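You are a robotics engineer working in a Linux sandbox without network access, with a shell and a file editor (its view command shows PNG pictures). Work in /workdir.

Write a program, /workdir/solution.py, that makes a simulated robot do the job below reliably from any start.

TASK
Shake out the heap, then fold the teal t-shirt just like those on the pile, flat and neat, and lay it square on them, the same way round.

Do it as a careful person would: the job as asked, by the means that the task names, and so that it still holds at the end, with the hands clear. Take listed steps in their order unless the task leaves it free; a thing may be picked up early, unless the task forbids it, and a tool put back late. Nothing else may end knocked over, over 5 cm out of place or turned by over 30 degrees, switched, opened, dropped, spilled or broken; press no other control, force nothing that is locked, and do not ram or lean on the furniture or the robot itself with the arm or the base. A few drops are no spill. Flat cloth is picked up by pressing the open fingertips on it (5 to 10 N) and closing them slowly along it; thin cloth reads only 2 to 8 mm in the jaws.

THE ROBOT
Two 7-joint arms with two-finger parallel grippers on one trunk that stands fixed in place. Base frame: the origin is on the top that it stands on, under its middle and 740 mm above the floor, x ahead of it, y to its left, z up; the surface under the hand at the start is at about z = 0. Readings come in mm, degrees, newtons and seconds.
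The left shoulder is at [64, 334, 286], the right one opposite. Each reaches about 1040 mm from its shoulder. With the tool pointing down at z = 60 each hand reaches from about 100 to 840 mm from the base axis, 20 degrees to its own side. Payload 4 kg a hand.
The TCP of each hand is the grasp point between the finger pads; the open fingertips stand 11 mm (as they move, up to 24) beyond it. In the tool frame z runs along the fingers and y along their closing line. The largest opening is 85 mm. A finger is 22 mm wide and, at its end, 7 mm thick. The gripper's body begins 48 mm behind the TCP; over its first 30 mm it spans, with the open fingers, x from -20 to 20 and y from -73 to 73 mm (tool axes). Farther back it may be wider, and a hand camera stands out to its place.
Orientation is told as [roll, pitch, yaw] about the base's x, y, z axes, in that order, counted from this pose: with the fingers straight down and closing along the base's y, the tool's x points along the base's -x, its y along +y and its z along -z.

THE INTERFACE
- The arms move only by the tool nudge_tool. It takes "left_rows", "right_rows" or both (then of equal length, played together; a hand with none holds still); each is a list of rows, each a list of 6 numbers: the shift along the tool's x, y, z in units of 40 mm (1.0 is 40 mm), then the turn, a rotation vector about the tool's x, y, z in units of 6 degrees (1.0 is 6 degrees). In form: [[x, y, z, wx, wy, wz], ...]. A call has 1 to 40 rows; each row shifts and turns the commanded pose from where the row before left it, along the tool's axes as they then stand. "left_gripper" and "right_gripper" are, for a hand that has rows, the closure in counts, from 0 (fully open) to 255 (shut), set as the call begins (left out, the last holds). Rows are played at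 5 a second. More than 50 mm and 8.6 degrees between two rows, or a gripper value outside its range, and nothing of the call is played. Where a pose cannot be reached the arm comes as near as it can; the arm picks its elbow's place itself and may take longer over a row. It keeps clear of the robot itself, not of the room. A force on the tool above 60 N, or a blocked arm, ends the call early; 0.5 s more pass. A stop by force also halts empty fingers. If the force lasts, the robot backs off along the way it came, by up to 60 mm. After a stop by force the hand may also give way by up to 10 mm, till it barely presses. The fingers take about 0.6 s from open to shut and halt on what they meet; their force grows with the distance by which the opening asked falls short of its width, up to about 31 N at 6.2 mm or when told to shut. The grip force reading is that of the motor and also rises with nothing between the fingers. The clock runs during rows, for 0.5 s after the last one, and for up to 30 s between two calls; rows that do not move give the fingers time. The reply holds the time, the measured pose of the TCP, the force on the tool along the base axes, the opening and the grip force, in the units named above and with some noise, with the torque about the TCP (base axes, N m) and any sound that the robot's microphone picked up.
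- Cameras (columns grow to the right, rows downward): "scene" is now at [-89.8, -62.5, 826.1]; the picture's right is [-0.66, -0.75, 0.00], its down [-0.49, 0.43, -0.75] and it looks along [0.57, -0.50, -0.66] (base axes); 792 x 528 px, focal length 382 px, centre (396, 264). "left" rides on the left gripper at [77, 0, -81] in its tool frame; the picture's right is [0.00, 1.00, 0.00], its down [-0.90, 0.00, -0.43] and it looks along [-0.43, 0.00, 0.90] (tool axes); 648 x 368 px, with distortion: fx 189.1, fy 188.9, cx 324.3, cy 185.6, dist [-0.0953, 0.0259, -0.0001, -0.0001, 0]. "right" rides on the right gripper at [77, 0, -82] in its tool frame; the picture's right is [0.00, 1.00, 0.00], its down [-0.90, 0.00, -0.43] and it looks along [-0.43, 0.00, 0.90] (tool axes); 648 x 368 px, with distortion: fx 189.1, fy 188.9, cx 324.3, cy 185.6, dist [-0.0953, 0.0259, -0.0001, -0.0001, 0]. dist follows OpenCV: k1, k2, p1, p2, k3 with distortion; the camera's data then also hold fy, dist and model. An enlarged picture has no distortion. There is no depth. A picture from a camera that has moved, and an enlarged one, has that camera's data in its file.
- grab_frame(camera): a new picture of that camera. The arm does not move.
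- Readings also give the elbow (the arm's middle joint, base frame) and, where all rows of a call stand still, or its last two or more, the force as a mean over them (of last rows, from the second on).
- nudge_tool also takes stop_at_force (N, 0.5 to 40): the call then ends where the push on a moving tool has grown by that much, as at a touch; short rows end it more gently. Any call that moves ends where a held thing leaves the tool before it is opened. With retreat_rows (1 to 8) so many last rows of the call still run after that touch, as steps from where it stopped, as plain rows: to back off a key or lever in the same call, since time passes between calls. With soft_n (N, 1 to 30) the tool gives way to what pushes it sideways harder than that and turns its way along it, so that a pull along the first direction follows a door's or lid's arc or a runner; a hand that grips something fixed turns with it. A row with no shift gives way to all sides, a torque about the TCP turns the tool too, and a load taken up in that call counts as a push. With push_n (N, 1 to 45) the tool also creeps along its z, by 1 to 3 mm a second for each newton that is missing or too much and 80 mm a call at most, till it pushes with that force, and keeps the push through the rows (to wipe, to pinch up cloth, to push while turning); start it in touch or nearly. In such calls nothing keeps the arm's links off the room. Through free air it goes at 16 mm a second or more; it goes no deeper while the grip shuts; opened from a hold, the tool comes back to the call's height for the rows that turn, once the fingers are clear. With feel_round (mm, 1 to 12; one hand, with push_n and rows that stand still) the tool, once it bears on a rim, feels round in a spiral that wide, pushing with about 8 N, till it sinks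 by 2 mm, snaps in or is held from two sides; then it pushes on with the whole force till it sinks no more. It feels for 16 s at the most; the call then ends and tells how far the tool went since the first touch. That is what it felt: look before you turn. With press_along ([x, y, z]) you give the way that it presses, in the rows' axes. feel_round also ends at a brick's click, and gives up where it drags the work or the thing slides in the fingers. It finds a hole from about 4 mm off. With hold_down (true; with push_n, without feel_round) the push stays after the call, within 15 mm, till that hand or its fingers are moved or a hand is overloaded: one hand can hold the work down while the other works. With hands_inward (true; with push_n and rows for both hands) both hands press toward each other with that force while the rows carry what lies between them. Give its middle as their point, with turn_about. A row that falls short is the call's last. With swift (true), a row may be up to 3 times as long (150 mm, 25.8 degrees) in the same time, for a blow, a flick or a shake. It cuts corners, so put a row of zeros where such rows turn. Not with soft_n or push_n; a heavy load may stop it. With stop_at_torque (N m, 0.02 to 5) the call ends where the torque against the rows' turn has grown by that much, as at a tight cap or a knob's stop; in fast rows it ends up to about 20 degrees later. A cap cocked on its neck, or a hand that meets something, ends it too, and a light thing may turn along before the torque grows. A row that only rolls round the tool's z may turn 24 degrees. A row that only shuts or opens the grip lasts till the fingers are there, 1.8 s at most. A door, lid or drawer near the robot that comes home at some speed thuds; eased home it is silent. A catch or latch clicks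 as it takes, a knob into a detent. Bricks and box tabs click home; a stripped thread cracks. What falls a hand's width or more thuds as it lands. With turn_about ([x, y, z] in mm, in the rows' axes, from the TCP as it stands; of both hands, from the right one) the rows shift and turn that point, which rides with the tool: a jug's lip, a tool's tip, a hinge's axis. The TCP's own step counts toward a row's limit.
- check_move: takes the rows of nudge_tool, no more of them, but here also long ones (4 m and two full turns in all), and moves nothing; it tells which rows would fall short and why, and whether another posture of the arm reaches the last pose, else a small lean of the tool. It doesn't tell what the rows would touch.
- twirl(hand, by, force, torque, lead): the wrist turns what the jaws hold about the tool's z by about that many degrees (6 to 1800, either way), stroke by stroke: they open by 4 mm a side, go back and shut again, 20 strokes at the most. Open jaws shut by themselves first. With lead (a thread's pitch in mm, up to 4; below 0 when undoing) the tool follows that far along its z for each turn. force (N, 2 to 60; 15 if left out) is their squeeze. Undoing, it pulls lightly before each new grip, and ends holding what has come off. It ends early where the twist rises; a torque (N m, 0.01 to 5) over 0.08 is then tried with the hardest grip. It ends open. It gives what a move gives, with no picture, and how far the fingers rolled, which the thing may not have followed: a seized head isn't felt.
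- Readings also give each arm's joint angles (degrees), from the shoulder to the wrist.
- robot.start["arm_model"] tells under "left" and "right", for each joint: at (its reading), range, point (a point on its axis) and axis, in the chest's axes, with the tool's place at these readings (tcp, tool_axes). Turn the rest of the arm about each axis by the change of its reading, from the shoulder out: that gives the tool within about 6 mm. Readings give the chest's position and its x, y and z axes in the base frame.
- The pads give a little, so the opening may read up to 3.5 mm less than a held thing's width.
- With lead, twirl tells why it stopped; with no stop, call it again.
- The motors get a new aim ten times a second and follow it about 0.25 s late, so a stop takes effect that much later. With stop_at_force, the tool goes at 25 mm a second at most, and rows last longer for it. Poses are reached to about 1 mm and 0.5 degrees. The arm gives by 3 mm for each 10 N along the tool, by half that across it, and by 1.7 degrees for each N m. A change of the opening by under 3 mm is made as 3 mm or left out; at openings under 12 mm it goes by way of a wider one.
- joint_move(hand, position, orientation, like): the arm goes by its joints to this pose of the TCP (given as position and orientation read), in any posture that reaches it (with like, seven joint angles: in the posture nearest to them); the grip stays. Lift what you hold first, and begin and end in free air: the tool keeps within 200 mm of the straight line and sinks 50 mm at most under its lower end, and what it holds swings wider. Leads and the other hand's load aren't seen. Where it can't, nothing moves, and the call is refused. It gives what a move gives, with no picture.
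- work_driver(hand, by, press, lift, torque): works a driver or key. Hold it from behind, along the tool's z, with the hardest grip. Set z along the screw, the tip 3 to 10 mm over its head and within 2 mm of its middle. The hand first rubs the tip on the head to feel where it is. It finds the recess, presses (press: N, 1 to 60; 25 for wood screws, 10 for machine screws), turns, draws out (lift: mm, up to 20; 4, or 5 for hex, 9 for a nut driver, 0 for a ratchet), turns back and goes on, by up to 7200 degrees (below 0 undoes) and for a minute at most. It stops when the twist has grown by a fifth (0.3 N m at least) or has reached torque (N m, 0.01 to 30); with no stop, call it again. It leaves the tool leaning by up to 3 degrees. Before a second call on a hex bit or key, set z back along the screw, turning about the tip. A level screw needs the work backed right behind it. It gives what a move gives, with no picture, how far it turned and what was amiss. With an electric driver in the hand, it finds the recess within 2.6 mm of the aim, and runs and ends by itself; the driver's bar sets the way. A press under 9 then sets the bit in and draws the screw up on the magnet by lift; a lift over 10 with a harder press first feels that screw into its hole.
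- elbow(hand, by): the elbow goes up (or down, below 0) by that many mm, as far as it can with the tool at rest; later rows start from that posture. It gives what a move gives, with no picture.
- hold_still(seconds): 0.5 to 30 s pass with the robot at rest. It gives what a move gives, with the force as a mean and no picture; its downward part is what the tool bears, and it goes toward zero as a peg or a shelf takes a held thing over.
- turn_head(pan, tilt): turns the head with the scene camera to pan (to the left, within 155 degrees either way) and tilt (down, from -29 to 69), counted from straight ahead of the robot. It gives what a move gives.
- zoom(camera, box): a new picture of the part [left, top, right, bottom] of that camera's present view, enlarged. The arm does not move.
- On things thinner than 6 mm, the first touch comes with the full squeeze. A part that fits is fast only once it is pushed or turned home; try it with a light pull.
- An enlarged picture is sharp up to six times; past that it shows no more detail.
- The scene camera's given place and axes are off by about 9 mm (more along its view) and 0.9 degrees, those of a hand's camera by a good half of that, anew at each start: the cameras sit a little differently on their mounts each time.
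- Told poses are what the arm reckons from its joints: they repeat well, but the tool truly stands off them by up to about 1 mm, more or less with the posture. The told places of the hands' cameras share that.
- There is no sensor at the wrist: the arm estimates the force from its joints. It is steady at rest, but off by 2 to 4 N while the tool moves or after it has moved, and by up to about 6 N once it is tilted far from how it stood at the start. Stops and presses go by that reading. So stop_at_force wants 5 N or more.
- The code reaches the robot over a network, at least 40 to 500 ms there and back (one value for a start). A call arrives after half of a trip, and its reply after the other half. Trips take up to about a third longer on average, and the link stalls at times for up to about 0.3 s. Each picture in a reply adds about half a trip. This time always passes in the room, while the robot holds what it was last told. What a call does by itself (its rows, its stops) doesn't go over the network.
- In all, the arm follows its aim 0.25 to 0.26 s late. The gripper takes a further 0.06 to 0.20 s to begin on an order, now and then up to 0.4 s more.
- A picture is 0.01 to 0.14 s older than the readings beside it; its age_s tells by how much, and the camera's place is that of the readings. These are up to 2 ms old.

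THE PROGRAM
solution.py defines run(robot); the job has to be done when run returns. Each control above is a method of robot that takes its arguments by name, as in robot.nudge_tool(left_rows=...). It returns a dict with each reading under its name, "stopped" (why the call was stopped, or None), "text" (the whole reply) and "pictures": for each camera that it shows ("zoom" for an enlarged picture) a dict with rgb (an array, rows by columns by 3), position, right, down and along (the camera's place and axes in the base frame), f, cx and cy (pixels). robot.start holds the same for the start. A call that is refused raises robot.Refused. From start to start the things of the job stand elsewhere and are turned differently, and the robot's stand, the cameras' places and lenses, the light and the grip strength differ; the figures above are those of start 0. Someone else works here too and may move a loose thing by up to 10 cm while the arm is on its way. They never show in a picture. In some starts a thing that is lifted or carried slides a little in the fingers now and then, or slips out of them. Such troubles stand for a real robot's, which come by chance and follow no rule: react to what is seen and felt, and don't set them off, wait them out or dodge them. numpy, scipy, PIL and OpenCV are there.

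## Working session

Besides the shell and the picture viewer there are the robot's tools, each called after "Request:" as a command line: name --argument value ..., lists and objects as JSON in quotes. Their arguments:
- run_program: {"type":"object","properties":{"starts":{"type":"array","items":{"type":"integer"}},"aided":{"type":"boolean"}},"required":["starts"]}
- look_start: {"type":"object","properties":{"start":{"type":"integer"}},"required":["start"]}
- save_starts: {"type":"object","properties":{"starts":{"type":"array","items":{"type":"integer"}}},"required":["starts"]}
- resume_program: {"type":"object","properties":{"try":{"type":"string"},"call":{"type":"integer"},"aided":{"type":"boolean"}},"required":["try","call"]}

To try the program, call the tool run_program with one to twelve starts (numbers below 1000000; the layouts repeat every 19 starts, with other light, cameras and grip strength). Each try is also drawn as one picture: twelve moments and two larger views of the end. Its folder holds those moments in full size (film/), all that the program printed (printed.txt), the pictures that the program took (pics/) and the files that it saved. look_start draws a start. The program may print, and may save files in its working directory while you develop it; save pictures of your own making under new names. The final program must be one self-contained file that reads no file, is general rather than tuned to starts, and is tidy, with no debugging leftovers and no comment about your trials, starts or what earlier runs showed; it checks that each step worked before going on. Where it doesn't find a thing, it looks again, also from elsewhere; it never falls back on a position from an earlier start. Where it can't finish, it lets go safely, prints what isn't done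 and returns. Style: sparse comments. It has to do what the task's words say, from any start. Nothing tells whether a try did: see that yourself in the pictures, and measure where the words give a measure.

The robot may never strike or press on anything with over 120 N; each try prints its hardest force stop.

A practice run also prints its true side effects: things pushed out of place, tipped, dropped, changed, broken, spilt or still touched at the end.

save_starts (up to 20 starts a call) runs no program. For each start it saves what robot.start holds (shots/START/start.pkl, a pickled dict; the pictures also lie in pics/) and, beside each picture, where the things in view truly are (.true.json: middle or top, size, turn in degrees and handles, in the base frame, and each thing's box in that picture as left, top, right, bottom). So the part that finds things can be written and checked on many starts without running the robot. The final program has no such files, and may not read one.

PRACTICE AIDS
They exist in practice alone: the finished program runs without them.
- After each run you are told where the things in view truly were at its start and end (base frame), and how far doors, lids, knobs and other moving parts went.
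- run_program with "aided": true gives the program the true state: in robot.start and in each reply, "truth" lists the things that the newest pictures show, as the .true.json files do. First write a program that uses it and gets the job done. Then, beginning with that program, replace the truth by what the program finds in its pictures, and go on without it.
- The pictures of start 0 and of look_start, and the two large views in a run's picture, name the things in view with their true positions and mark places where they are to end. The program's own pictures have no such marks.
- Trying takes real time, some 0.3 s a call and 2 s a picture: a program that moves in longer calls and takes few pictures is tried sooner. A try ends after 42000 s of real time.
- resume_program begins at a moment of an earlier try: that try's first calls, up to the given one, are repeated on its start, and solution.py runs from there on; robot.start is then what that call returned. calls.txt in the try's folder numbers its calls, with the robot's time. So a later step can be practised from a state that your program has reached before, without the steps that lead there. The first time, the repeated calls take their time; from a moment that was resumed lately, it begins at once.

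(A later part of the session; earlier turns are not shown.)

```bash
cd /workdir && cat src/g_job.py dbg.py exp.py
```

```text
PILE_HEIGHT = 42.0
HEM_HALF = 73.0
ROUGH = (60, 35, 9)


class Job:
    def __init__(self, robot):
        self.rig = Rig(robot)
        self.plan = self.rig.plan
        self.mounts = {camera: np.zeros(6) for camera in ("scene",) + HANDS}
        self.wood, self.close_views = {}, []

    def view(self, camera, picture=None):
        picture = picture or self.rig.call("grab_frame", camera=camera)["pictures"][camera]
        return View(picture, camera, self.mounts, robot_balls(self.plan.arms, {h: self.rig.joints(h) for h in HANDS}, camera))

    def learn_wood(self, view):
        grid = Grid(view.frame()[0], 600, 6.0)
        rgb, seen = view.top(grid)
        tint, where = tints(rgb), seen & (self.plan.room.inside(grid.xy) > 20)
        if where.sum() > 500:
            self.wood[view.camera] = wood_tint(tint, where)
        return self.wood[view.camera]

    def look_round(self):
        """Finds the table with the head's camera; the head turns back only as far as the walls leave room."""
        def glance(pan):
            self.rig.call("turn_head", pan=pan, tilt=62)
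            return self.view("scene")

        views = [self.view("scene", self.rig.robot.start["pictures"]["scene"])] + [glance(pan) for pan in (-70, 0, 70)]
        room = find_table(views)
        for side in (1, -1):
            pans = side * np.arange(70, 146, 5)
            front = heading(np.radians(pans))
            free = np.minimum(*[room.from_wall(HEAD[:2] + 105 * front + s * 45 * left_of(front)) for s in (1, -1)]) > 20
            far = pans[max(np.cumprod(free).sum() - 1, 0)]
            if abs(far) > 100:
                views.append(glance(int(far)))
        self.rig.call("turn_head", pan=0, tilt=62)
        return views

    def teal_places(self, views):
        grid = Grid((0, 0), 1100, 6.0)
        teal = sum(is_teal(tints(v.top(grid, 20)[0]), self.learn_wood(v)) for v in views) * (self.plan.room.inside(grid.xy) > 0) > 0
        _, _, stats, centres = cv2.connectedComponentsWithStats(cv2.morphologyEx(teal.astype(np.uint8), cv2.MORPH_OPEN, disc(1)))
        return [grid.origin + grid.cell * c[::-1] for s, c in zip(stats[1:], centres[1:]) if s[cv2.CC_STAT_AREA] * grid.cell ** 2 > 3000]

    def overlook(self, points, hands=HANDS):
        """Brings a hand's camera over the points; gives its picture."""
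        rig, points = self.rig, at(points, 0)
        for cost, q, eye, hand in sorted((self.plan.viewpoint(h, rig.joints(h), points) + (h,) for h in hands), key=lambda o: o[0]):
            other = OTHER[hand]
            try:
                rig.arrange({hand: q, other: self.plan.aside(other, rig.joints(other), self.plan.arms[hand].balls(q)[None], (eye, points))})
            except Failed:
                continue
            return self.view(hand)
        raise Failed("no camera could be brought over the table")

    def enlarge(self, view, points):
        uv, (h, w) = view.project(points), view.rgb.shape[:2]
        low, high = np.maximum(uv.min(0) - 14, 0), np.minimum(uv.max(0) + 14, (w, h))
        box = [int(c) for c in np.r_[low, high]]
        return self.view(view.camera, self.rig.call("zoom", camera=view.camera, box=box)["pictures"]["zoom"])

    def look(self, points, z, pile=False, hands=HANDS):
        """The shirt (or the pile), expected within the points, from above."""
        for _ in range(3):
            wide = self.overlook(points, hands)
            wood, middle = self.learn_wood(wide), points.mean(0)
            rough = Sight(wide, wood, self.plan.room, middle, z, middle if pile else None, 600, 4.0)
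            points = dense(rough.outline, 40)
            if norm(rough.middle - wide.frame()[0][:2]) < 230 and rough.blind.mean() < 0.1:
                break
        close = self.enlarge(wide, at(rough.outline, z))
        self.close_views.append(close)
        return Sight(close, wood, self.plan.room, rough.middle, z, rough.middle if pile else None)

    def spots(self):
        """Places round the robot to look at for what is not found."""
        return [p for p in ring(np.zeros(2), 430)[::2] if self.plan.room.inside(p) > 50]

    def seek(self, middle, reach, z, pile=False):
        for place in [middle] + sorted(self.spots(), key=lambda p: norm(p - middle)):
            with contextlib.suppress(LookupError, Failed):
                return self.look(ring(place, reach), z, pile)
        raise Lost("the pile was not found" if pile else "the shirt was not found")

    def teal_things(self, views):
        sights = []
        for spot in [None] + self.spots():
            if spot is not None:
                with contextlib.suppress(Failed):
                    views.append(self.overlook(ring(spot, 200)))
            for place in self.teal_places(views):
                with contextlib.suppress(LookupError, Failed):
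                    if all(s.inset(place) < -40 for s in sights):
                        sight = self.look(ring(place, 150), PILE_HEIGHT, True)
                        sights += [sight] * all(s.inset(sight.middle) < 0 for s in sights)
            if len(sights) > 1:
                return sights
        raise Failed("the heap and the pile were not both found")

    def survey(self):
        views = self.look_round()
        self.plan.room = find_table(views)
        calibrate(views, self.plan.room, self.mounts)
        self.plan.room = room = find_table(views)
        sights = self.teal_things(views)
        fits = [as_stack(s, PILE_HEIGHT) for s in sights]
        order = np.argsort([fit.misfit + 10 * (s.inked < 1000) for s, fit in zip(sights, fits)])
        room.pile, heap = fits[order[0]], sights[order[1]]
        self.sites = best_sites(self.plan, heap.middle)
        bare = self.sites[0][1].world(200, 0)
        for hand in HANDS:
            with contextlib.suppress(Failed):
                wide = self.overlook(ring(bare, 200), [hand])
                self.learn_wood(wide)
                self.close_views.append(self.enlarge(wide, at(ring(bare, 260), 0)))
        calibrate(views + self.close_views, room, self.mounts)
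        self.find_pile()
        self.size = np.array([room.pile.length - 7, room.pile.width + 8])
        self.find(heap.middle, 150, 15)

    def find_pile(self):
        """Looks where the pile is now; a sight that is not of the pile alone is passed over."""
        room = self.plan.room
        for _ in range(2):
            pile = as_stack(self.seek(room.pile.middle, 150, PILE_HEIGHT, True), PILE_HEIGHT)
            if max(abs(pile.length - room.pile.length), abs(pile.width - room.pile.width)) < 25:
                room.pile = pile
                return

    def find(self, middle, reach=260, z=8):
        self.sight = self.seek(middle, reach, z)

    def choose(self, options):
        """The best plan among options (cost, goals) that the arms can follow, or None."""
        best = best_of(self.plan, sorted(options, key=lambda o: o[0]))
        return best if best and best.fault == 0 else None

    def easiest(self, ways):
        return self.choose([(0.3 * float(self.plan.strain(goals)), goals) for goals in 2 * ways])

    def connect(self, ways, drop):
        """The best plan that joins one of the ways (cost, first keys, last keys) through the air."""
        ways = sorted(ways, key=lambda w: w[0] + 0.5 * float(self.plan.strain(w[1]) + self.plan.strain(w[2])) + wringing(*w[1:]))
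        return self.choose([(cost + 0.3 * strain, goals) for cost, start, end in ways[:5] for strain, goals in bridges(self.plan, start, end, drop)])

    def carry(self, ways, drop, jaws):
        """Takes the shirt along one of the ways and looks at it again. False if there is no way."""
        plan = self.connect(ways, drop)
        if plan:
            last = len(next(iter(ways[0][2].values())))
            done = self.rig.perform(plan, jaws, -last)
            self.find(np.mean([s.tips[-6:-2, :2] for s in plan.values()], (0, 1)) if done else self.sight.middle)
        return bool(plan)

    def trail(self, holds=None):
        """Lifts the shirt by a tip (or one of the holds: cost, key, way on), shakes it and trails it out on the table."""
        plan, ways = self.plan, []
        holds = holds or [(12 * share, Key(at(point + 16 * inward, 0), bearing(inward) + np.pi / 2, ROUGH), 34 * inward) for point, inward, share in self.sight.tips()]
        for hand in HANDS:
            lines = trail_lines(plan, hand, self.sites[0][1])
            for merit, key, way in holds:
                start = {hand: taking(key) + [Key(key.tip + at(way, 330), key.yaw, FREE, 300.0)]}
                ways += [(cost + merit + plan.rng.random(), start, {hand: trailing(line)}) for cost, line in lines]
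        return self.carry(ways, 500, 45)

    def stretch(self):
        """Lifts the shirt by two far tips and lays it down between them."""
        tips = self.sight.tips()
        a, b = min(itertools.product(tips, tips), key=lambda t: 10 * (t[0][2] + t[1][2]) - norm(t[0][0] - t[1][0]) / 40)
        span, across = norm(a[0] - b[0]) - 30, bearing(a[0] - b[0]) + np.pi / 2
        if span < 340:
            return False
        keys, ways = [Key(at(p + 16 * inward, 0), bearing(inward) + np.pi / 2, ROUGH) for p, inward, _ in (a, b)], []
        for pair in PAIRS:
            for cost, place in spread_places(self.plan, pair, span, self.sites[0][1]):
                ways += [(cost, {h: taking(k) + [Key(at(k.tip, 260), across + np.pi * round((k.yaw - across) / np.pi), LOOSE, 300.0)] for h, k in zip(hands, keys)},
                          both(pair, lambda s: spreading(place, s, span))) for hands in PAIRS]
        return self.carry(ways, 350, 45)

    def hang(self, frame, grips, flip):
        """Lifts the shirt by two points (u, v) of its frame, so that it hangs out, and lays it on a site, turned over or not."""
        way = left_of(grips[1] - grips[0])
        edge = Frame(grips.mean(0), bearing(way * np.sign(way @ ((230, 0) - grips[0]))))
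        hold, mirror = frame.moved(*edge.origin, edge.angle), -1 if flip else 1
        span, drop = norm(way) + 3, edge.local(Pattern.EDGE)[:, 0].max() + 12
        points = dict(zip(np.sign(edge.local(grips)[:, 1]), frame.world(*grips.T)))
        landing = (Pattern.EDGE[::8] + 60 * heading(edge.angle)) * (1, mirror)
        starts = [min((both(pair, lambda s: lifting(hold, points[s], s, span, drop, reach)) for reach in (120, 0.62 * drop)), key=self.plan.strain) for pair in PAIRS]
        ways = []
        for cost, site in self.sites:
            place = site.moved(edge.origin[0], mirror * edge.origin[1], mirror * edge.angle)
            ways += [(0.5 * (cost + crowding(self.plan, site, landing, -80, 10, 10)), start,
                      both(pair[::mirror], lambda s: laying(place, s, span, drop, 40 if flip else 5))) for pair, start in zip(PAIRS, starts)]
        return self.carry(ways, drop, 34)

    def rehang(self, shape, tried):
        """Hangs the shirt by the edge that leaves its flaws free to fall out."""
        frame, holds, hems = shape.frame, {}, []
        flap, rumpled = shape.flaw(lambda u, v: u > 400) > 20, shape.flaw(lambda u, v: u < 230) > 22
        by_side = any(edge in (1, -1) for edge, _ in tried[-1:])
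        for s in (1, -1):
            (corner, hem), (_, sleeve) = self.sight.corners(frame, s)
            if norm(corner - OUTLINE[1] * (1, s)) < 50:
                hems.append(hem)
                if norm(hem - sleeve) > 220:
                    holds[s] = 0.02 * min(shape.flaw(lambda u, v: v * s > 120), 80) + 2 * flap + 2.5 * (rumpled and by_side), [hem, sleeve]
        if len(hems) == 2:
            holds["hem"] = 1.0 if flap else 4.0, hems
        if shape.flaw(lambda u, v: (u > 372) & (abs(v) > 90)) < 25:
            shoulders = [self.sight.grip(frame.world(385, 135 * s), -heading(frame.angle), 14) for s in (1, -1)]
            holds["shoulders"] = 1.5 + 4 * flap + 3 * (not rumpled), frame.local(np.array(shoulders))
        options = [(cost + 2.0 * (flip != shape.face_up) + 0.5 * flip + 1.2 * tried[-3:].count((edge, shape.face_up)), edge, flip)
                   for edge, (cost, _) in holds.items() for flip in (False, True)]
        for _, edge, flip in sorted(options, key=lambda o: o[0]):
            log(' try edge', {'hem': 2, 'shoulders': 3}.get(edge, edge), 'flip', flip)
            if self.hang(frame, np.array(holds[edge][1]), flip):
                tried.append((edge, shape.face_up))
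                return True
        return False

    def foldable(self, frame):
        """Whether the shirt has room where it lies and the arms can fold and lift it there."""
        if crowding(self.plan, frame, HULL, -5, 10, 0) > 1:
            return False
        pile = self.plan.room.pile
        return (self.easiest([both(pair, lambda s: hem_folding(frame, s)) for pair in PAIRS])
                and self.connect([(0, *turning_over(pair, frame.moved(200), pile.fold, pile.height)) for pair in PAIRS] * 2, 230))

    def spread(self):
        """Shakes the shirt out till it lies flat, face down, where it can be folded."""
        tried, last = [], None
        for attempt in range(24):
            shape = Pattern(self.sight) if self.sight.area > 75000 else None
            if shape and shape.match > 0.38:
                if last and not shape.face_up and shape.untidiness(max(len(tried) - 3, 0)) < 1 and self.foldable(shape.frame):
                    return shape
                if self.rehang(shape, tried):
                    last = self.rehang
                    continue
            moves = [self.stretch, self.trail] if last not in (None, self.stretch) else [self.trail, self.stretch]
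            last = next((move for move in moves if move()), None)
        raise Failed("the shirt could not be spread out flat")

    def turn_in(self, frame, side, corners, height):
        """Folds corners (u, v, where v is to end) over, with both hands if the arms allow it, else only the last."""
        keys = [side_folding(frame, side, *corner, height) for corner in corners]
        for options in ([dict(zip(pair, keys)) for pair in PAIRS if len(keys) == 2], [{h: keys[P["first"]]} for h in HANDS]):
            plan = self.easiest(options)
            if plan:
                return self.rig.perform(plan)
        raise Spoilt("a side is out of reach")

    def fold_sides(self, frame):
        """Folds both sides in, a little further at the hem, which will lie hidden. Gives the strip."""
        line = half = np.array([HEM_HALF, self.size[1] / 2])
        known = Pattern.EDGE[Pattern.EDGE[:, 1] < 60]
        for side, height in ((1, 10), (-1, 20)):
            for attempt in range(5):
                corners = []
                for (point, (u, v)), limit, flat, bend in zip(self.sight.corners(frame, side), line, (142, 232), np.add(P["bend"], (0, 5))):
                    if side * point[1] > limit + 28:
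                        slack = (flat - side * v) / 2 if abs(flat - side * v) < 30 else 0
                        corners.append((u, side * v, 2 * limit + bend - side * v - slack))
                if not corners or attempt == 4:
                    break
                self.turn_in(frame, side, corners, height)
                self.find(frame.world(210, 0))
                frame = self.sight.fit(frame, known)
            got = np.array([self.sight.side(frame, side, *zone) for zone in ((20, 130), (230, 360))])
            log('side', side, 'line', line, 'got', got, 'moves', attempt, P['stroke'], P['first'])
            P['hook'](side)
            if corners or (np.abs(got - line - (3, 0)) > (21, 14)).any():
                raise Spoilt("a side did not fold straight")
            line = half - (got - half - (3, 0)) / 2 - (0, 2)
            known = np.vstack([known[known[:, 1] > -60], dense(np.stack([(75, 295), got], -1))])
        return as_stack(self.sight, 20, frame.angle)

    def fold_hem(self, strip):
        """Folds the hem up toward the collar."""
        sides = [self.sight.side(strip.fold, s, 10, 70) for s in (1, -1)]
        hem, end = strip.fold.moved(0, (sides[0] - sides[1]) / 2), 2 * (strip.length - self.size[0]) - 56
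        log('strip', strip.length, strip.width, strip.misfit, strip.stray, 'sides', sides, 'end', end)
        for attempt in range(3):
            plan = self.easiest([both(pair, lambda s: hem_folding(hem, s, sum(sides) - 44, end)) for pair in PAIRS])
            if plan:
                return self.rig.perform(plan)
        raise Spoilt("the hem is out of reach")

    def find_packet(self, middle, angle):
        """The folded shirt, which lies face down."""
        self.find(middle, 200, 18)
        packet = as_stack(self.sight, 35, angle)
        log('packet', packet.length, packet.width, packet.misfit, packet.stray)
        if np.abs(np.array([packet.length, packet.width]) - self.size).max() > 25 or packet.stray > 20:
            raise Spoilt("the shirt did not fold up neatly")
        return packet

    def put_on_pile(self, packet):
        """Lifts the folded shirt by its fold and lays it on the pile, face up. True if all went as planned."""
        self.find_pile()
        pile = self.plan.room.pile
        goal = pile.fold.moved((pile.length - packet.length) / 2 + 8)
        for attempt in range(3):
            plan = self.connect([(0, *turning_over(pair, packet.fold, goal, pile.height)) for pair in PAIRS] * 2, 230)
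            if plan:
                return self.rig.perform(plan, 44, -6, or_back=True)
        raise Spoilt("the pile is out of reach")

    def fold_and_lay(self):
        strip = self.fold_sides(self.spread().frame)
        self.fold_hem(strip)
        for attempt in range(3):
            if self.put_on_pile(self.find_packet(strip.world(-110, 0), strip.angle)):
                return
        raise Spoilt("the folded shirt could not be lifted")

    def take_back(self):
        """Lifts the shirt off the pile and trails it out on the table."""
        pile = self.plan.room.pile
        for u in (-50, -110, -170):
            point = at(pile.world(u, 0), pile.height + 4)
            with contextlib.suppress(Lost):
                if self.trail([(0, Key(point, pile.angle + turn, ROUGH), np.zeros(2)) for turn in (0, np.pi / 2)]):
                    return self.find_pile()
        raise Lost("the shirt could not be taken up again")

import pickle, time, sys, os, traceback
np.set_printoptions(precision=1,suppress=True,linewidth=170)
T0=time.time()
_LOG=open('log.txt','w')
_print=print
def log(*a): _print('%5.0f'%(time.time()-T0),*a,file=_LOG,flush=True)
class D: truth=None; n=0; calls=0
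def shirt_truth():
    t=[t for t in D.truth or [] if t['name']=='teal t-shirt']
    return t[0] if t else None
_call=Rig.call
def call(self,name,**a):
    D.calls+=1
    try: r=_call(self,name,**a)
    except self.robot.Refused as e:
        log('  refused',name,str(e)[:200]); raise
    if r.get('truth'): D.truth=r['truth']
    if r.get('stopped'): log('  stopped',D.calls,name,r['stopped'])
    for l in str(r.get('text','')).split('\n'):
        if 'leant' in l: log('  LEANT',D.calls,l[:200])
    return r
Rig.call=call
_play=Rig.play
def play(self,poses,jaws=None,**o):
    ok=_play(self,poses,jaws,**o)
    if not ok: log('  short',D.calls,[(h,(self.pose(h)[0]-poses[h][0][-1]).round()) for h in poses],[(h,self.now[h+'_position'],self.now[h+'_joint angles'],self.now[h+'_contact_force'],'free %.0f'%self.plan.clearance(h,self.balls(h))) for h in poses],'gap %.0f'%gap_between(self.balls('left'),self.balls('right')))
    return ok
Rig.play=play
_perform=Rig.perform
def perform(self,plan,*a,**o):
    log(' perform at call',D.calls,'t %.0f'%self.now['time_s'],'cost %.1f'%plan.cost,*['%s %s>%s a%s'%(h[0],s.tips[1].round(),s.tips[-3].round(),np.degrees(s.angles[1]-(s.keys[1].yaw,0,0)).round()) for h,s in plan.items()])
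    pickle.dump({h:dict(tips=s.tips,angles=s.angles,way=s.way) for h,s in plan.items()},open('plan%03d.pkl'%D.calls,'wb'))
    ok=_perform(self,plan,*a,**o); log(' done',ok,'call',D.calls,'t %.0f'%self.now['time_s']); return ok
Rig.perform=perform
_jaws=Rig.jaws
def jaws(self,hands,opening,**o):
    before=[self.now[h+'_opening'] for h in hands]; F=[self.now[h+'_contact_force'][2] for h in hands]
    ok=_jaws(self,hands,opening,**o); log('  jaws',opening,before,'>',[self.now[h+'_opening'] for h in hands],'Fz',F,[self.now[h+'_contact_force'][2] for h in hands]); return ok
Rig.jaws=jaws
_travel=Rig.travel
def travel(self,hand,goal):
    ok=_travel(self,hand,goal); off=np.degrees(np.abs(self.joints(hand)-goal).max())
    if not ok or off>8: log('  travel',hand,ok,'off %.0f'%off,np.degrees(self.joints(hand)).round(),np.degrees(goal).round())
    return ok
Rig.travel=travel
_look=Job.look
def look(self,points,z,pile=False,hands=HANDS):
    s=_look(self,points,z,pile,hands); D.n+=1
    t=shirt_truth()
    log('look',D.n,'call',D.calls,s.view.camera,'mid',s.middle,'area %.0f ink %.0f blind %.2f'%(s.area,s.inked,s.blind.mean()),'eye',s.view.frame()[0].round(), '' if not t else 'top %s open %s'%(t.get('top_z'),t.get('lies_open')))
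    pic=dict(s.view.picture); pic['rgb']=np.array(pic['rgb'])
    pickle.dump(dict(pic=pic,cam=s.view.camera,mounts=dict(self.mounts),balls=s.view.balls,wood=self.wood[s.view.camera],z=z,mid=s.middle,pile=pile,truth=D.truth,call=D.calls,
                     room=room_data(self.plan.room)),open('look%02d.pkl'%D.n,'wb'))
    return s
Job.look=look
def room_data(r):
    p=r.pile
    return (r.middle,r.axes,r.half,r.walls),p and (p.origin,float(p.angle),p.length,p.width,p.height)
def save_state(job):
    pickle.dump(dict(room=room_data(job.plan.room),mounts=job.mounts,wood=job.wood,sites=[(c,s.origin,float(s.angle)) for c,s in job.sites],arm_model=job.rig.robot.start['arm_model']),open('state.pkl','wb'))
def resumed(robot,folder):
    S=pickle.load(open('/workdir/runs/'+folder+'/state.pkl','rb'))
    robot.start=dict(robot.hold_still(seconds=0.5),arm_model=S['arm_model'])
    job=Job(robot); job.plan.room=Room(*S['room'][0]); job.plan.room.pile=Stack(*S['room'][1]); job.mounts.update(S['mounts']); job.wood=S['wood']
    job.sites=[(c,Frame(o,a)) for c,o,a in S["sites"]]; save_state(job); job.size=np.array([job.plan.room.pile.length-7,job.plan.room.pile.width+8])
    return job
def variant():
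    for i in range(100):
        try: os.close(os.open('/tmp/claim_%d'%i,os.O_CREAT|os.O_EXCL)); log('variant',i); return i
        except FileExistsError: pass
def guarded(f):
    def run(robot):
        try: f(robot)
        except Exception: log(traceback.format_exc()); _print('ERR',traceback.format_exc()[-300:])
    return run
def snap(job,point,name,r=330):
    v=np.asarray(point,float)-np.array([-100,0,826.])
    job.rig.call('turn_head',pan=float(np.degrees(bearing(v))),tilt=float(np.clip(np.degrees(np.arctan2(-v[2],norm(v[:2]))),-29,69)))
    px=int(382*r/norm(v))
    pic=job.rig.call('zoom',camera='scene',box=[396-px,max(264-px,0),396+px,min(264+px,528)])['pictures']['zoom']
    cv2.imwrite('snap_%s.png'%name,np.array(pic['rgb'])[:,:,::-1])

def traced(cls,name):
    f=getattr(cls,name)
    def g(self,*a,**k):
        log('>',name,*[np.round(x) if isinstance(x,(np.ndarray,list)) else x for x in a if name!='trail' and isinstance(x,(np.ndarray,list,bool,int,float))]); t=time.time()
        r=f(self,*a,**k)
        if r is False: log('<',name,'False %.0fs'%(time.time()-t))
        return r
    setattr(cls,name,g)
for n in ('foldable','trail','stretch','hang','turn_in','fold_sides','fold_hem','put_on_pile'): traced(Job,n)
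_pat=Pattern.__init__
def pat(self,sight):
    _pat(self,sight); log(' pattern match %.2f untidy %.1f flaw %.0f collar %.0f sides %.0f %.0f up %s'%(self.match,self.untidiness(),self.flaw(),self.flaw(lambda u,v:u>400),self.flaw(lambda u,v:v>120),self.flaw(lambda u,v:v<-120),self.face_up),self.frame.world(210,0).round(),np.degrees(self.frame.angle).round())
Pattern.__init__=pat

def old_look(job,folder,k):
    L=pickle.load(open('/workdir/runs/%s/look%02d.pkl'%(folder,k),'rb'))
    s=Sight(View(L['pic'],L['cam'],L['mounts'],L['balls']),L['wood'],job.plan.room,L['mid'],L['z'],L['mid'] if L['pile'] else None)
    s.truth=[t for t in L['truth'] if t['name']=='teal t-shirt']
    return s
def at_packet(robot,folder,k):
    job=resumed(robot,folder); job.plan.room.pile=as_stack(old_look(job,folder,k+1),PILE_HEIGHT); job.find_pile=lambda:None
    job.sight=s=old_look(job,folder,k); t=s.truth[0]
    return job,as_stack(s,35,bearing(np.array(t['neck'])-t['centre']))
def hang_report(job,name,pic=True):
    rig=job.rig; a,b=rig.tip('left'),rig.tip('right'); mid=(a+b)/2
    snap(job,mid-min(110,mid[2]-40)*UP,name,190); t=shirt_truth()
    if not t: return
    F=Frame(mid[:2],bearing(a-b)-np.pi/2); o=np.array(t['own_corners']+[t['neck']])
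    _print(name,'z%.0f'%mid[2],'hem,sleeves,neck (u v dz)',np.c_[F.local(o),o[:,2]-mid[2]].round().astype(int).tolist(),'gap %.0f'%norm(o[0]-o[1]),'open',[rig.now[h+'_opening'] for h in HANDS])
def end_report(job,name='end'):
    p=job.plan.room.pile
    s=job.look(ring(p.middle,150),58,True); t=shirt_truth()
    T=max([t for t in D.truth if 'folded' in t['name']],key=lambda t:t['centre'][2],default=None)
    F=Frame(T['centre'][:2],np.radians(T['yaw']+90)) if T else Frame(p.middle,p.angle); o=np.array(t['own_corners']+[t['neck']])
    _print('END',D.n,F.local(np.array(t['corners'])).round().astype(int).tolist(),'hem',np.c_[F.local(o),o[:,2]].round().astype(int)[[0,1,4]].tolist(),'gap %.0f'%norm(o[0]-o[1]),'top',t['top_z'])
    snap(job,at(p.middle,50),name,170)
@guarded
def run(robot):
    V=variant()
    job=Job(robot); job.survey(); save_state(job)
    kinds=[((45,0),(26,37)),((45,14),(4,22)),((20,0),(4,22))]
    left=[2]
    def hook(side):
        if left[0]>0:
            left[0]-=1; raise Spoilt('again')
    P['hook']=hook; P['first']=-(V//3%2)
    for r in range(5):
        P['stroke'],P['bend']=kinds[(V+r)%3]
        try:
            job.fold_and_lay()
        except Spoilt as e:
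            log('SPOILT',e); continue
        end_report(job)
        if V%2==0:
            p=job.plan.room.pile; job.take_back(); q=job.plan.room.pile
            _print('pile moved',q.middle-p.middle,np.degrees(q.angle-p.angle).round(1),'shirt area',job.sight.area)
            snap(job,at(p.middle,50),'back',300)
        return
```

```bash
cd /workdir && cat offl.py t_sites.py t_put.py ed.py lg.sh seq.sh; ls; ls runs | tail -30
```

```text
import glob,json,pickle,time,os
def log(*a): print(*a)
for f in sorted(glob.glob('/workdir/src/[a-y]_*.py')): exec(compile(open(f).read(),f,'exec'))
np.set_printoptions(precision=1,suppress=True,linewidth=170)
def loadpic(path):
    p=json.load(open(path[:-4]+'.json')); p['rgb']=cv2.imread(path)[:,:,::-1].copy(); return p
def startof(i): return pickle.load(open(f'/workdir/shots/{i%19}/start.pkl','rb'))
def show(im): return np.ascontiguousarray(np.clip(im,0,255).astype('u1')[::-1,::-1,::-1])
def pix(grid,xy): 
    i=grid.n-1-grid.index(np.asarray(xy,float)); return np.round(i[...,::-1]).astype(np.int32)
def tile(ims,cols,out='v/a.png'):
    ims=list(ims)
    while len(ims)%cols: ims.append(ims[0]*0)
    cv2.imwrite(out,np.vstack([np.hstack(ims[i:i+cols]) for i in range(0,len(ims),cols)]))
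def layout(i):
    i%=19
    P=Planner(startof(i)); P.room=Room(*pickle.load(open('/workdir/rooms.pkl','rb'))[i])
    x,y,a=pickle.load(open('/workdir/piles.pkl','rb'))[0][i]; a=np.radians(a)
    P.room.pile=Stack(np.array([x,y])+114.5*heading(a),a,229,189,42)
    return P
def base_map(P,g):
    r=P.room
    im=np.zeros((g.n,g.n,3))+40
    im[r.inside(g.xy)>0]=(170,130,90); im[r.from_wall(g.xy)<0]=(120,120,120)
    im[P.from_robot(g.xy)<0]=(0,0,0); im[r.from_pile(g.xy)<0]=(0,120,130)
    if r.pile: im[norm(g.xy-r.pile.origin)<20]=(255,0,0)
    return show(im)
def draw_arms(im,g,P,qs):
    B=[(b,r,h) for h,q in qs.items() for b,r in zip(P.arms[h].balls(q),Arm.RADII)]
    for b,r,h in sorted(B,key=lambda t:t[0][2]):
        c=int(80+b[2]/4); col=(c,c//3,c//3) if h=='left' else (c//3,c//3,c)
        cv2.circle(im,tuple(pix(g,b[:2]).tolist()),int(r/g.cell),col,-1); cv2.circle(im,tuple(pix(g,b[:2]).tolist()),int(r/g.cell),(0,0,0),1)
    return im
def loadlook(f):
    L=pickle.load(open(f,'rb')); room=Room(*L['room'][0])
    if L['room'][1]: room.pile=Stack(*L['room'][1])
    v=View(L['pic'],L['cam'],L['mounts'],L['balls'])
    s=Sight(v,L['wood'],room,L['mid'],L['z'],L['mid'] if L['pile'] else None)
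    t=[t for t in L['truth'] or [] if t['name']=='teal t-shirt']
    s.truth=t[0] if t else None; s.L=L; s.room=room
    return s
def lookim(s,reach=300,size=380,label='',marks=True):
    g=Grid(s.middle,reach,2*reach/size); rgb,_=s.view.top(g,s.z)
    im=show(rgb*min(2.2,95/np.median(s.rgb[s.mask].mean(-1))))
    if marks:
        if s.truth:
            for k,c in enumerate(s.truth['own_corners']+[s.truth['neck']]): cv2.circle(im,tuple(pix(g,c[:2]).tolist()),3,((0,0,255),(0,0,255),(0,255,255),(0,255,255),(255,0,255))[k],-1)
        for p in pix(g,s.outline[::6]): 
            if 0<=p[0]<g.n and 0<=p[1]<g.n: im[p[1],p[0]]=(255,255,255)
    cv2.putText(im,label,(3,14),0,0.5,(0,255,255),1)
    return im,g
from offl import *
import sys
from multiprocessing import Pool
heaps=pickle.load(open('piles.pkl','rb'))[1]
def one(i):
    Pl=layout(i); t=time.time(); pile=Pl.room.pile
    try: S=best_sites(Pl,np.array(heaps[i][:2],float))
    except Failed: S=[]
    out=[]
    for c,f in S[:3]:
        ok=''
        side=lambda k:(lambda site,s: laying(site.moved(165,k*185,-k*np.radians(73)),s,315,400))
        for n,keys in (('h',hem_laying),('l',side(1)),('r',side(-1))):
            b=best_of(Pl,sorted([(0,both(p,lambda s: keys(f,s))) for p in PAIRS],key=lambda o:float(Pl.strain(o[1]))))
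            ok+=n if b.fault==0 else '-'
        out.append((round(float(c),1),*f.world(210,0).round().astype(int).tolist(),int(np.degrees(f.angle)),ok))
    return i,S,'%d pile %s %.0f | n%d %s  %.0fs'%(i,pile.middle.round(),np.degrees(pile.angle),len(S),out,time.time()-t)
if __name__=='__main__':
    with Pool(2) as p: R=p.map(one,range(19),1)
    for r in R: print(r[2])
    pickle.dump({i:[(c,f.origin,float(f.angle)) for c,f in S] for i,S,_ in R},open('sites.pkl','wb'))
from offl import *
from t_pol import Fake
import sys
from multiprocessing import Pool
def one(i):
    j=Fake(i,None); t=time.time(); pile=j.plan.room.pile; out=[]
    for c,f in j.sites[:2]:
        pl=j.connect([(0,*turning_over(p,f.moved(200),pile.fold.moved(8),42)) for p in PAIRS]*2,230)
        if not pl: out.append('NONE'); continue
        L=[]
        for h,s in pl.items():
            side=np.sign(f.local(s.tips[1])[1]); sg=np.sign(np.cos(s.angles[1,0]-s.keys[1].yaw))*side
            L.append(np.degrees(s.angles[[1,3,5,7,8,10],1]*sg).round().astype(int).tolist())
        out.append('%.1f %s'%(pl.cost,L))
    return '%d %s %.0fs'%(i,out,time.time()-t)
if __name__=='__main__':
    with Pool(2) as p:
        for r in p.map(one,range(19),1): print(r)
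import re
def sub(f,a,b):
    f='/workdir/src/'+f; s=open(f).read(); assert s.count(a)==1,(f,a,s.count(a)); open(f,'w').write(s.replace(a,b))
def between(f,a,b,new):
    f='/workdir/src/'+f; s=open(f).read(); assert s.count(a)==1,(f,a,s.count(a)); i=s.index(a); j=s.index(b,i+1) if b else len(s); open(f,'w').write(s[:i]+new+s[j:])
#!/bin/bash
for d in "$@"; do echo "== $d"; sed 's/np.float64//g;s/array//g' $d/log.txt | cut -c1-260; done
#!/bin/bash
for d in "$@"; do echo "== ${d#runs/} $(grep -m1 ' P ' $d/log.txt | tr -d "',{}" | sed 's/ *[0-9]* P//;s/ ok.*//' | cut -c1-170)"
grep -E "try edge|> (trail|stretch|turn_in|fold_hem|put_on)|pattern|done False|< |stopped|short|LEANT|refused" $d/log.txt | sed -E 's/^ *[0-9]+ +//; s/pattern match ([0-9.]+) untidy ([0-9.]+).*up (.).*/[m\1 u\2 \3]/; s/try edge (-?[0-9]) flip (.).*/e\1\2/; s/^> ([a-z_]+).*/\1/; s/^(short|stopped|refused|LEANT).*/\1!/; s/^< ([a-z_]+) False.*/x/; s/done False.*/FAIL/' | tr '\n' ' '; echo; done
__pycache__
dbg.py
ed.py
en.py
exp.py
fin.py
fm.py
kin0.py
lg.sh
lib0.py
lk.py
mk.sh
offl.py
old
pics
piles.pkl
pk.py
rooms.pkl
runs
seq.sh
sf.py
sheet.py
shots
sites.pkl
sn.py
solution.py
sp.py
src
st.py
start0
t1.py
t2.py
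t3.py
t4.py
t5.py
t6.py
t7.py
t8.py
t9.py
t_pile.py
t_pol.py
t_put.py
t_sites.py
v
vis.py
032_start161
033_start161
034_start161
035_start161
036_start161
037_start161
038_start171
038_start173
038_start176
038_start179
038_start180
038_start182
038_start183
038_start184
038_start186
038_start187
038_start188
038_start189
039_start190
039_start191
039_start193
039_start194
039_start195
039_start196
039_start197
039_start198
039_start199
039_start200
039_start202
039_start204
```

```bash
cd /workdir && cat fm.py st.py; ./seq.sh runs/038* | cut -c1-260; ./seq.sh runs/039* | cut -c1-300
```

```text
from offl import *
import sys
ims=[]
for d in sys.argv[1:]:
    if not os.path.exists(d+'/snap_end.png'): continue
    fs=sorted(glob.glob(d+'/look*.pkl'))
    f=[f for f in fs if pickle.load(open(f,'rb'))['z']>50][0]
    s=loadlook(f); p=s.room.pile; F=Frame(p.middle,p.angle); u,v=F.local(s.outline).T
    ink=F.local(s.grid.xy[s.ink]); t=s.truth
    m=np.abs(v)<60; k=np.abs(u)<70
    print(d[5:],'fold med %.0f max %.0f'%(np.median(u[m&(u<0)]),u.min()),'collar %.0f'%u.max(),'sides med %.0f %.0f max %.0f %.0f'%(np.median(v[k&(v>0)]),np.median(v[k&(v<0)]),v.max(),v.min()),'L %.0f W %.0f'%(np.ptp(u),np.ptp(v)),'ink',s.inked,ink.mean(0).round(),'neck',F.local(np.array(t['neck'])).round() if t else '', 'eye',F.local(s.view.frame()[0]).round())
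    g=Grid((0,0),150,0.8); xy=F.world(g.xy[...,0],g.xy[...,1]); uv=s.view.project(at(xy,s.z)).astype('f4')
    im=show(cv2.remap(s.view.rgb,uv[...,0],uv[...,1],cv2.INTER_LINEAR)*min(2.2,95/np.median(s.rgb[s.mask].mean(-1))))
    cv2.polylines(im,[pix(g,np.array([[1,1],[1,-1],[-1,-1],[-1,1]])*(p.length/2,p.width/2))],True,(0,255,255),1)
    if t:
        for c in t['own_corners']+[t['neck']]: cv2.circle(im,tuple(pix(g,F.local(np.array(c))).tolist()),3,(0,0,255),-1)
        for c in t['corners']: cv2.circle(im,tuple(pix(g,F.local(np.array(c))).tolist()),3,(255,255,255),-1)
    cv2.putText(im,d.split('start')[1],(3,14),0,0.5,(0,255,255),1); ims.append(im)
tile(ims,4)
from offl import *
import sys
def draw(P,sites,label):
    g=Grid((100,0),900,3.6); im=base_map(P,g)
    for k,(c,f) in reversed(list(enumerate(sites))):
        cv2.polylines(im,[pix(g,f.world(*mirrored(OUTLINE).T))],True,(255,255,255) if k==0 else (200,120,0),1+(k==0))
    for a in P.arms.values(): cv2.circle(im,tuple(pix(g,a.shoulder[:2]).tolist()),int(750/g.cell),(0,0,200),1)
    cv2.putText(im,label+' '+' '.join('%.1f'%c for c,_ in sites),(3,14),0,0.5,(0,255,255),1); return im
if __name__=='__main__':
    ims=[]
    for d in sys.argv[1:]:
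        n=int(d.split('start')[1]); S=pickle.load(open(d+'/state.pkl','rb'))
        ims.append(draw(layout(n),[(c,Frame(o,a)) for c,o,a in S['sites']],'%d L%d'%(n,n%19)))
    tile(ims,3)
== 038_start171 
trail stretch stopped! short! [m0.64 u9.8 T] e2T [m0.64 u2.4 F] e2F [m0.81 u0.9 F] turn_in turn_in [m0.60 u3.9 F] e-1F x e-1T x trail stretch [m0.57 u10.4 F] e2F [m0.66 u1.9 T] e-1T x e1T [m0.56 u3.2 F] e3F [m0.77 u2.2 F] e1F x e-1F x e1T [m0.61 u2.1 T] e3T [m
== 038_start173 
trail stretch [m0.60 u10.0 F] e2F [m0.80 u1.5 F] e1F [m0.74 u1.7 F] e3F [m0.79 u2.8 F] e2F [m0.81 u1.5 F] e-1F [m0.81 u1.8 F] e1F [m0.97 u0.5 F] turn_in turn_in fold_hem put_on_pile 
== 038_start176 
refused! trail refused! stretch x trail stretch [m0.39 u16.5 T] e2T [m0.36 u11.7 F] stretch trail stretch [m0.67 u8.9 F] e2F [m0.82 u1.5 F] e1F [m0.89 u1.6 F] e-1F [m0.99 u0.4 F] turn_in turn_in turn_in fold_hem put_on_pile 
== 038_start179 
trail stretch [m0.69 u11.2 F] e2F [m0.81 u1.3 F] e1F [m0.89 u1.3 F] e-1F [m0.97 u0.4 F] turn_in [m0.62 u3.9 F] e-1F short! FAIL [m0.89 u0.6 F] turn_in turn_in fold_hem put_on_pile refused! refused! refused! refused! refused! refused! refused! refused! refused!
== 038_start180 
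trail stretch [m0.62 u8.9 F] e-1F [m0.86 u1.8 F] e3F [m0.90 u0.6 F] turn_in turn_in turn_in fold_hem put_on_pile 
== 038_start182 
trail stretch [m0.67 u8.9 F] e-1F [m0.90 u1.2 F] e3F [m0.95 u0.5 F] turn_in turn_in turn_in [m0.30 u5.9 F] trail stretch [m0.64 u8.0 T] e1T [m0.77 u1.4 F] e3F [m0.86 u1.4 F] e1F [m0.97 u0.7 F] turn_in 
== 038_start183 
trail stretch [m0.63 u9.4 F] e-1F [m0.70 u1.6 F] e3F [m0.88 u2.3 F] e2F [m0.86 u1.1 F] e1F x e-1F x e1T x e-1T [m0.90 u1.3 T] e-1T [m0.97 u0.5 F] turn_in turn_in [m0.62 u4.0 F] e-1F short! stopped! short! stopped! short! LEANT! FAIL stretch [m0.42 u5.8 F] e3F 
== 038_start184 
trail stretch [m0.57 u9.7 T] e1T x e3T [m0.49 u3.5 F] e2F [m0.71 u2.2 F] e-1F x e3F [m0.85 u0.9 F] turn_in turn_in turn_in fold_hem put_on_pile 
== 038_start186 
trail stretch [m0.64 u9.0 T] e1T [m0.84 u1.2 F] e3F [m0.93 u0.9 F] turn_in turn_in fold_hem put_on_pile 
== 038_start187 
trail stretch [m0.61 u9.8 F] e2F [m0.79 u1.2 F] e1F [m0.93 u0.6 F] turn_in [m0.63 u4.1 F] e-1F [m0.96 u0.5 F] turn_in turn_in fold_hem refused! put_on_pile 
== 038_start188 
refused! trail stretch [m0.64 u8.7 T] e1T [m0.59 u2.7 F] e3F [m0.73 u2.4 F] e2F [m0.79 u1.6 F] e1F [m0.89 u1.8 F] e-1F [m0.89 u0.6 F] turn_in turn_in turn_in fold_hem put_on_pile 
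== 038_start189 
trail stretch [m0.65 u8.5 F] e2F [m0.93 u0.7 F] turn_in turn_in fold_hem put_on_pile 
== 039_start190 
trail stretch [m0.59 u9.7 T] e1T x e3T [m0.66 u3.8 F] e2F [m0.80 u1.7 F] e-1F x e1F x e-1T x e1T x e3F [m0.76 u1.3 F] e1F x e-1F x e1T x e-1T x e2F [m0.80 u1.6 F] e-1F x e1F x e-1T x e1T x e3F [m0.86 u1.2 F] e1F x e-1F x e1T FAIL [m0.82 u1.2 F] turn_in turn_in [m0.53 u4.3 F] e-1F x e-1T x trail stre
== 039_start191 
trail stretch [m0.41 u12.1 F] e-1F x e-1T x trail stretch [m0.51 u11.7 F] e2F x e2T [m0.62 u2.5 T] e1T x e3T [m0.67 u5.6 F] e2F [m0.85 u1.3 F] e1F x e-1F [m0.84 u1.3 F] e1F x e-1F x e1T x e3F [m0.75 u3.4 F] e2F [m0.84 u1.3 F] e1F x e-1F [m0.85 u1.2 F] e1F x e-1F x e1T x e-1T [m0.88 u1.7 T] e-1T [m0.
== 039_start193 
trail stretch [m0.60 u9.7 F] e2F [m0.80 u1.3 F] e1F [m0.90 u1.1 F] e-1F [m0.91 u1.5 F] e3F [m0.93 u0.5 F] turn_in [m0.60 u4.3 F] e-1F [m0.86 u0.6 F] turn_in [m0.59 u4.1 F] e-1F [m0.88 u0.6 F] turn_in turn_in fold_hem put_on_pile trail 
== 039_start194 
trail stretch [m0.65 u9.0 F] e-1F [m0.90 u2.0 F] e3F [m0.84 u1.3 F] e1F x e-1F [m0.83 u0.7 F] turn_in [m0.56 u3.9 F] e-1F x e-1T x trail stretch [m0.45 u9.4 F] e1F x e3F [m0.70 u1.3 F] e-1F [m0.89 u0.6 F] turn_in turn_in [m0.54 u4.2 F] e-1F x e-1T x trail stretch [m0.58 u9.3 F] e1F x e3F [m0.86 u1.7
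== 039_start195 
trail stretch [m0.48 u7.4 T] e-1T [m0.78 u2.8 F] e2F [m0.79 u1.5 F] e1F [m0.88 u1.3 F] e-1F [m0.94 u0.6 F] turn_in [m0.55 u4.6 F] e-1F [m0.91 u0.6 F] turn_in [m0.52 u4.0 F] e-1F [m0.90 u0.6 F] e1F [m0.95 u0.6 F] turn_in turn_in trail stretch [m0.33 u9.8 F] trail stretch [m0.34 u11.6 T] trail stretch
== 039_start196 
trail stretch [m0.56 u9.5 F] e1F x e3F [m0.86 u2.0 F] e1F x e-1F [m0.87 u2.2 F] e1F x e1T [m0.95 u0.7 T] e-1T x e1T [m0.92 u0.9 F] turn_in [m0.50 u4.3 F] e-1F x e-1T x trail stretch [m0.37 u11.2 F] trail stretch [m0.45 u13.6 F] e2F [m0.44 u3.1 F] e2F [m0.49 u2.7 F] e2F [m0.42 u3.0 F] e-1F x e1F [m0.
== 039_start197 
trail stretch [m0.61 u9.6 F] e2F [m0.82 u1.4 F] e1F [m0.80 u1.3 F] e3F [m0.81 u2.7 F] e2F [m0.77 u1.5 F] e-1F [m0.86 u1.9 F] e1F [m0.89 u1.2 F] e3F [m0.88 u0.6 F] turn_in [m0.60 u4.3 F] e-1F [m0.94 u0.5 F] turn_in [m0.60 u4.3 F] e-1F [m0.93 u0.7 F] turn_in [m0.55 u4.6 F] e-1F [m0.89 u0.6 F] turn_in 
== 039_start198 

== 039_start199 
trail stretch [m0.68 u8.9 T] e1T x e3T [m0.70 u3.3 F] e2F [m0.68 u3.1 F] e-1F x e1F [m0.88 u1.1 F] e3F FAIL [m0.80 u1.6 F] e-1F [m0.75 u1.4 F] e3F [m0.86 u1.8 F] e1F x e-1F [m0.89 u1.3 F] turn_in [m0.58 u4.2 F] e-1F x e-1T x trail stretch [m0.32 u11.2 F] trail stretch [m0.44 u9.4 F] e3F [m0.60 u3.1 
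== 039_start200 
trail stretch [m0.62 u9.3 T] e1T FAIL [m0.60 u9.0 T] e3T [m0.58 u3.7 F] e2F [m0.84 u1.4 F] e1F [m0.93 u1.2 F] e-1F [m0.86 u1.5 F] e3F [m0.86 u0.7 F] turn_in [m0.57 u4.3 F] e-1F [m0.90 u0.6 F] turn_in [m0.57 u4.2 F] e-1F [m0.94 u0.5 F] turn_in turn_in trail stretch [m0.33 u10.4 T] trail stretch [m0.6
== 039_start202 
trail stretch [m0.67 u9.9 F] e-1F x e3F [m0.93 u0.7 F] turn_in [m0.61 u4.4 F] e-1F short! short! short! FAIL stopped! stretch [m0.34 u5.5 F] trail stretch [m0.60 u8.6 F] e1F [m0.89 u0.4 T] e-1T [m1.00 u0.6 F] turn_in turn_in [m0.61 u4.0 F] e-1F x e-1T [m0.93 u0.7 T] e-1T [m0.68 u1.7 F] e3F [m0.86 u2
== 039_start204 
trail x stretch x trail refused! stretch [m0.62 u8.4 F] e2F [m0.82 u1.3 F] e-1F [m0.90 u1.4 F] e1F [m0.93 u1.0 F] e3F [m0.78 u1.5 F] e1F [m0.95 u0.8 F] turn_in [m0.60 u4.4 F] e-1F [m0.86 u0.7 F] turn_in [m0.56 u4.3 F] e-1F [m0.90 u0.7 F] turn_in turn_in fold_hem put_on_pile 
```

```bash
cd /workdir; grep -l check_move runs/*/calls.txt | head; grep -n "check_move" *.py old/* 2>/dev/null | head -5; cat t_pol.py | head -50
```

```text
runs/003_start0/calls.txt
from offl import *
def log(*a): print(*a)
class Fake(Job):
    def __init__(s,i,sight):
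        s.plan=layout(i); s.sight=sight; s.size=np.array([229.,189]); s.rig=s
        s.sites=[(c,Frame(o,a)) for c,o,a in pickle.load(open('sites.pkl','rb'))[i]]
    def perform(s,plan,*a): print('   perform cost %.1f'%plan.cost,*['%s %s>%s'%(h[0],x.tips[1].round(),x.tips[-3].round()) for h,x in plan.items()]); s.last=plan; return True
    def find(s,*a): pass
if __name__=='__main__':
  for i,k in ((3,7),(3,6),(0,6),(5,9),(7,6),(2,9),(2,5),(14,6),(3,9)):
    s=loadlook('runs/030_start%d/look%02d.pkl'%(i,k)); j=Fake(i,s); t=time.time(); print(i,k)
    if s.area>75000:
        sh=Pattern(s); tr=[]; print(' ',sh.match,sh.untidiness(),sh.face_up,j.rehang(sh,tr),tr,time.time()-t)
        if (i,k)==(3,7):
            print(bool(j.foldable(sh.frame)))
            try: j.fold_sides(sh.frame)
            except Spoilt as e: print(e)
    elif (i,k)==(3,9):
        try: j.fold_hem(as_stack(s,20,np.radians(-14)))
        except Spoilt as e: print(e)
    else: print(j.stretch(),j.trail(),time.time()-t)
```

```bash
cd /workdir && grep -n -B8 -A12 "LEANT" runs/039_start191/log.txt | sed 's/np.float64//g;s/array//g' | cut -c1-330 | head -50
```

```text
940- [ 297. -143.]] False
941-14589  perform at call 1280 t 3677 cost 1.0 r [-464.  -15.   -1.]>[-458.  -19.    8.] a[185.  -1.  -1.] l [-221.  127.   -1.]>[-217.  132.    8.] a[178.   3.  -0.]
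942-14690   jaws 0 [33.9, 34.7] > [3.1, 7.0] Fz [3.6, 10.3] [4.5, 11.3]
943-14762   revise 80.57957599005046 49.087358118581044
944-14762   revise 49.087358118581044 48.4200037599491
945-14762   revise 48.4200037599491 52.61788192792181
946-14816   short 1287 [('right', ([-211.,  316.,  318.])), ('left', ([-199.,  313.,  318.]))] [('right', [-661.3, 290.0, 350.5], [147.5, 71.6, 36.9, 2.1, -6.7, 52.6, 27.2], [-4.2, -1.3, 3.5], 'free 70'), ('left', [-416.6, 446.2, 350.3], [156.8, 16.2, -31.3, 87.6, -13.1, 63.0, -36.6], [2.6, -1.5, -1.3], 'free 121')] gap 148
947-14867   stopped 1288 nudge_tool stopped in row 11 (right hand): the arm was blocked; the commanded pose is now the measured one
948:14867   LEANT 1288 the right wrist leant on something, up to 56 N
949-14867   short 1288 [('right', ([-32.,  76.,  49.])), ('left', ([-42.,  65.,  45.]))] [('right', [-482.0, 50.1, 81.9], [175.0, 55.9, 20.0, 84.3, 51.3, 37.2, 5.5], [-4.0, -1.5, 2.3], 'free -52'), ('left', [-258.9, 198.4, 77.8], [141.4, 29.9, -16.5, 120.1, 6.8, 34.6, -16.6], [1.7, -0.7, 1.2], 'free 60')] gap 162
950:14898   LEANT 1289 the right wrist leant on something, up to 11 N
951-14915   jaws 26 [2.7, 3.5] > [26.1, 26.5] Fz [2.0, 2.7] [1.0, 1.4]
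952-14926  done False call 1291 t 3714
953-14930 look 72 call 1294 left mid [-379.9  205.9] area 137480 ink 0 blind 0.01 eye [-383.  250.  553.] top 34.0 open 0.91
954-14930  pattern match 0.85 untidy 2.3 flaw 87 collar 5 sides 9 87 up False [-372.  199.] 35.0
955-14930  try edge 1 flip False
956-14930 > hang [[ 16. 144.]
957- [312. 222.]] False
958-14932 < hang False 2s
959-14932  try edge -1 flip False
960-14932 > hang [[  12. -145.]
961- [ 340. -140.]] False
962-14933  perform at call 1294 t 3718 cost 1.4 r [-451.  -34.   -1.]>[-458.  -25.    8.] a[-1. -6. -0.] l [-186.  159.   -1.]>[-182.  158.    8.] a[180.  -9.  -0.]
```

```bash
cd /workdir && grep -n "check_move" runs/003_start0/calls.txt | cut -c1-400; grep -n -i -A6 "check\|fall short" runs/003_start0/printed.txt | cut -c1-600 | head -40; grep -h "revise" runs/03[89]*/log.txt | awk '{printf "%.1f>%.1f  ", $3, $4}' | fold -w 200
```

```text
20:20 16.6 s check_move
21:21 16.7 s check_move
28:{'stopped': None, 'text': 'left hand would fall short: row 1, 2, 3, 4 (row 1: joint 4 at its end (1 is at the shoulder); short by 52.0 mm and 0.0 degrees; no clear posture reaches the last pose from here)', 'left hand would fall short': 'row 1, 2, 3, 4 (row 1: joint 4 at its end (1 is at the shoulder); short by 52.0 mm and 0.0 degrees; no clear posture reaches the last pose from here)', 'truth': [{'name': 'teal t-shirt', 'centre': [622.0, -431.0, 32.0], 'corners': [[734.0, -440.0, 4.0], [534.0, -338.0, 9.0], [513.0, -425.0, 2.0], [724.0, -496.0, 4.0]], 'top_z': 112.0, 'own_corners': [[693.0
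15.1>7.3  7.3>7.4  7.3>7.4  0.7>0.0  0.3>0.0  0.1>0.4  0.1>0.4  0.1>0.4  110.4>12.1  12.1>12.9  12.1>12.8  0.3>0.0  1.0>0.0  1.5>0.0  0.5>0.0  1.3>0.0  0.3>0.0  2.5>0.0  0.9>0.0  0.2>0.0  120.9>10.9  
10.9>12.2  10.9>10.8  1.1>0.0  1.1>0.0  0.2>0.0  0.3>0.0  6.2>0.0  3.1>0.0  4.5>0.0  1.1>0.0  0.1>0.0  2.2>0.0  1.0>0.0  14.5>0.0  4.7>0.0  80.6>49.1  49.1>48.4  48.4>52.6  21.6>7.4  7.4>7.6  7.4>7.9 
 81.1>41.2  41.2>48.1  41.2>41.1  2.3>0.0  64.8>0.0  2.8>0.0  5.6>0.1  0.1>0.1  0.1>0.0  6.7>2.6  2.6>3.2  2.6>2.8  1.4>0.6  0.6>0.4  0.4>0.7  0.6>0.0  0.3>0.0  6.3>0.0  2.1>0.0  0.2>0.0  2.0>0.3  0.3
>0.3  0.3>0.3  5.6>0.0  0.7>0.0  0.0>0.0  0.0>0.0  0.6>0.0  1.7>0.0  
```

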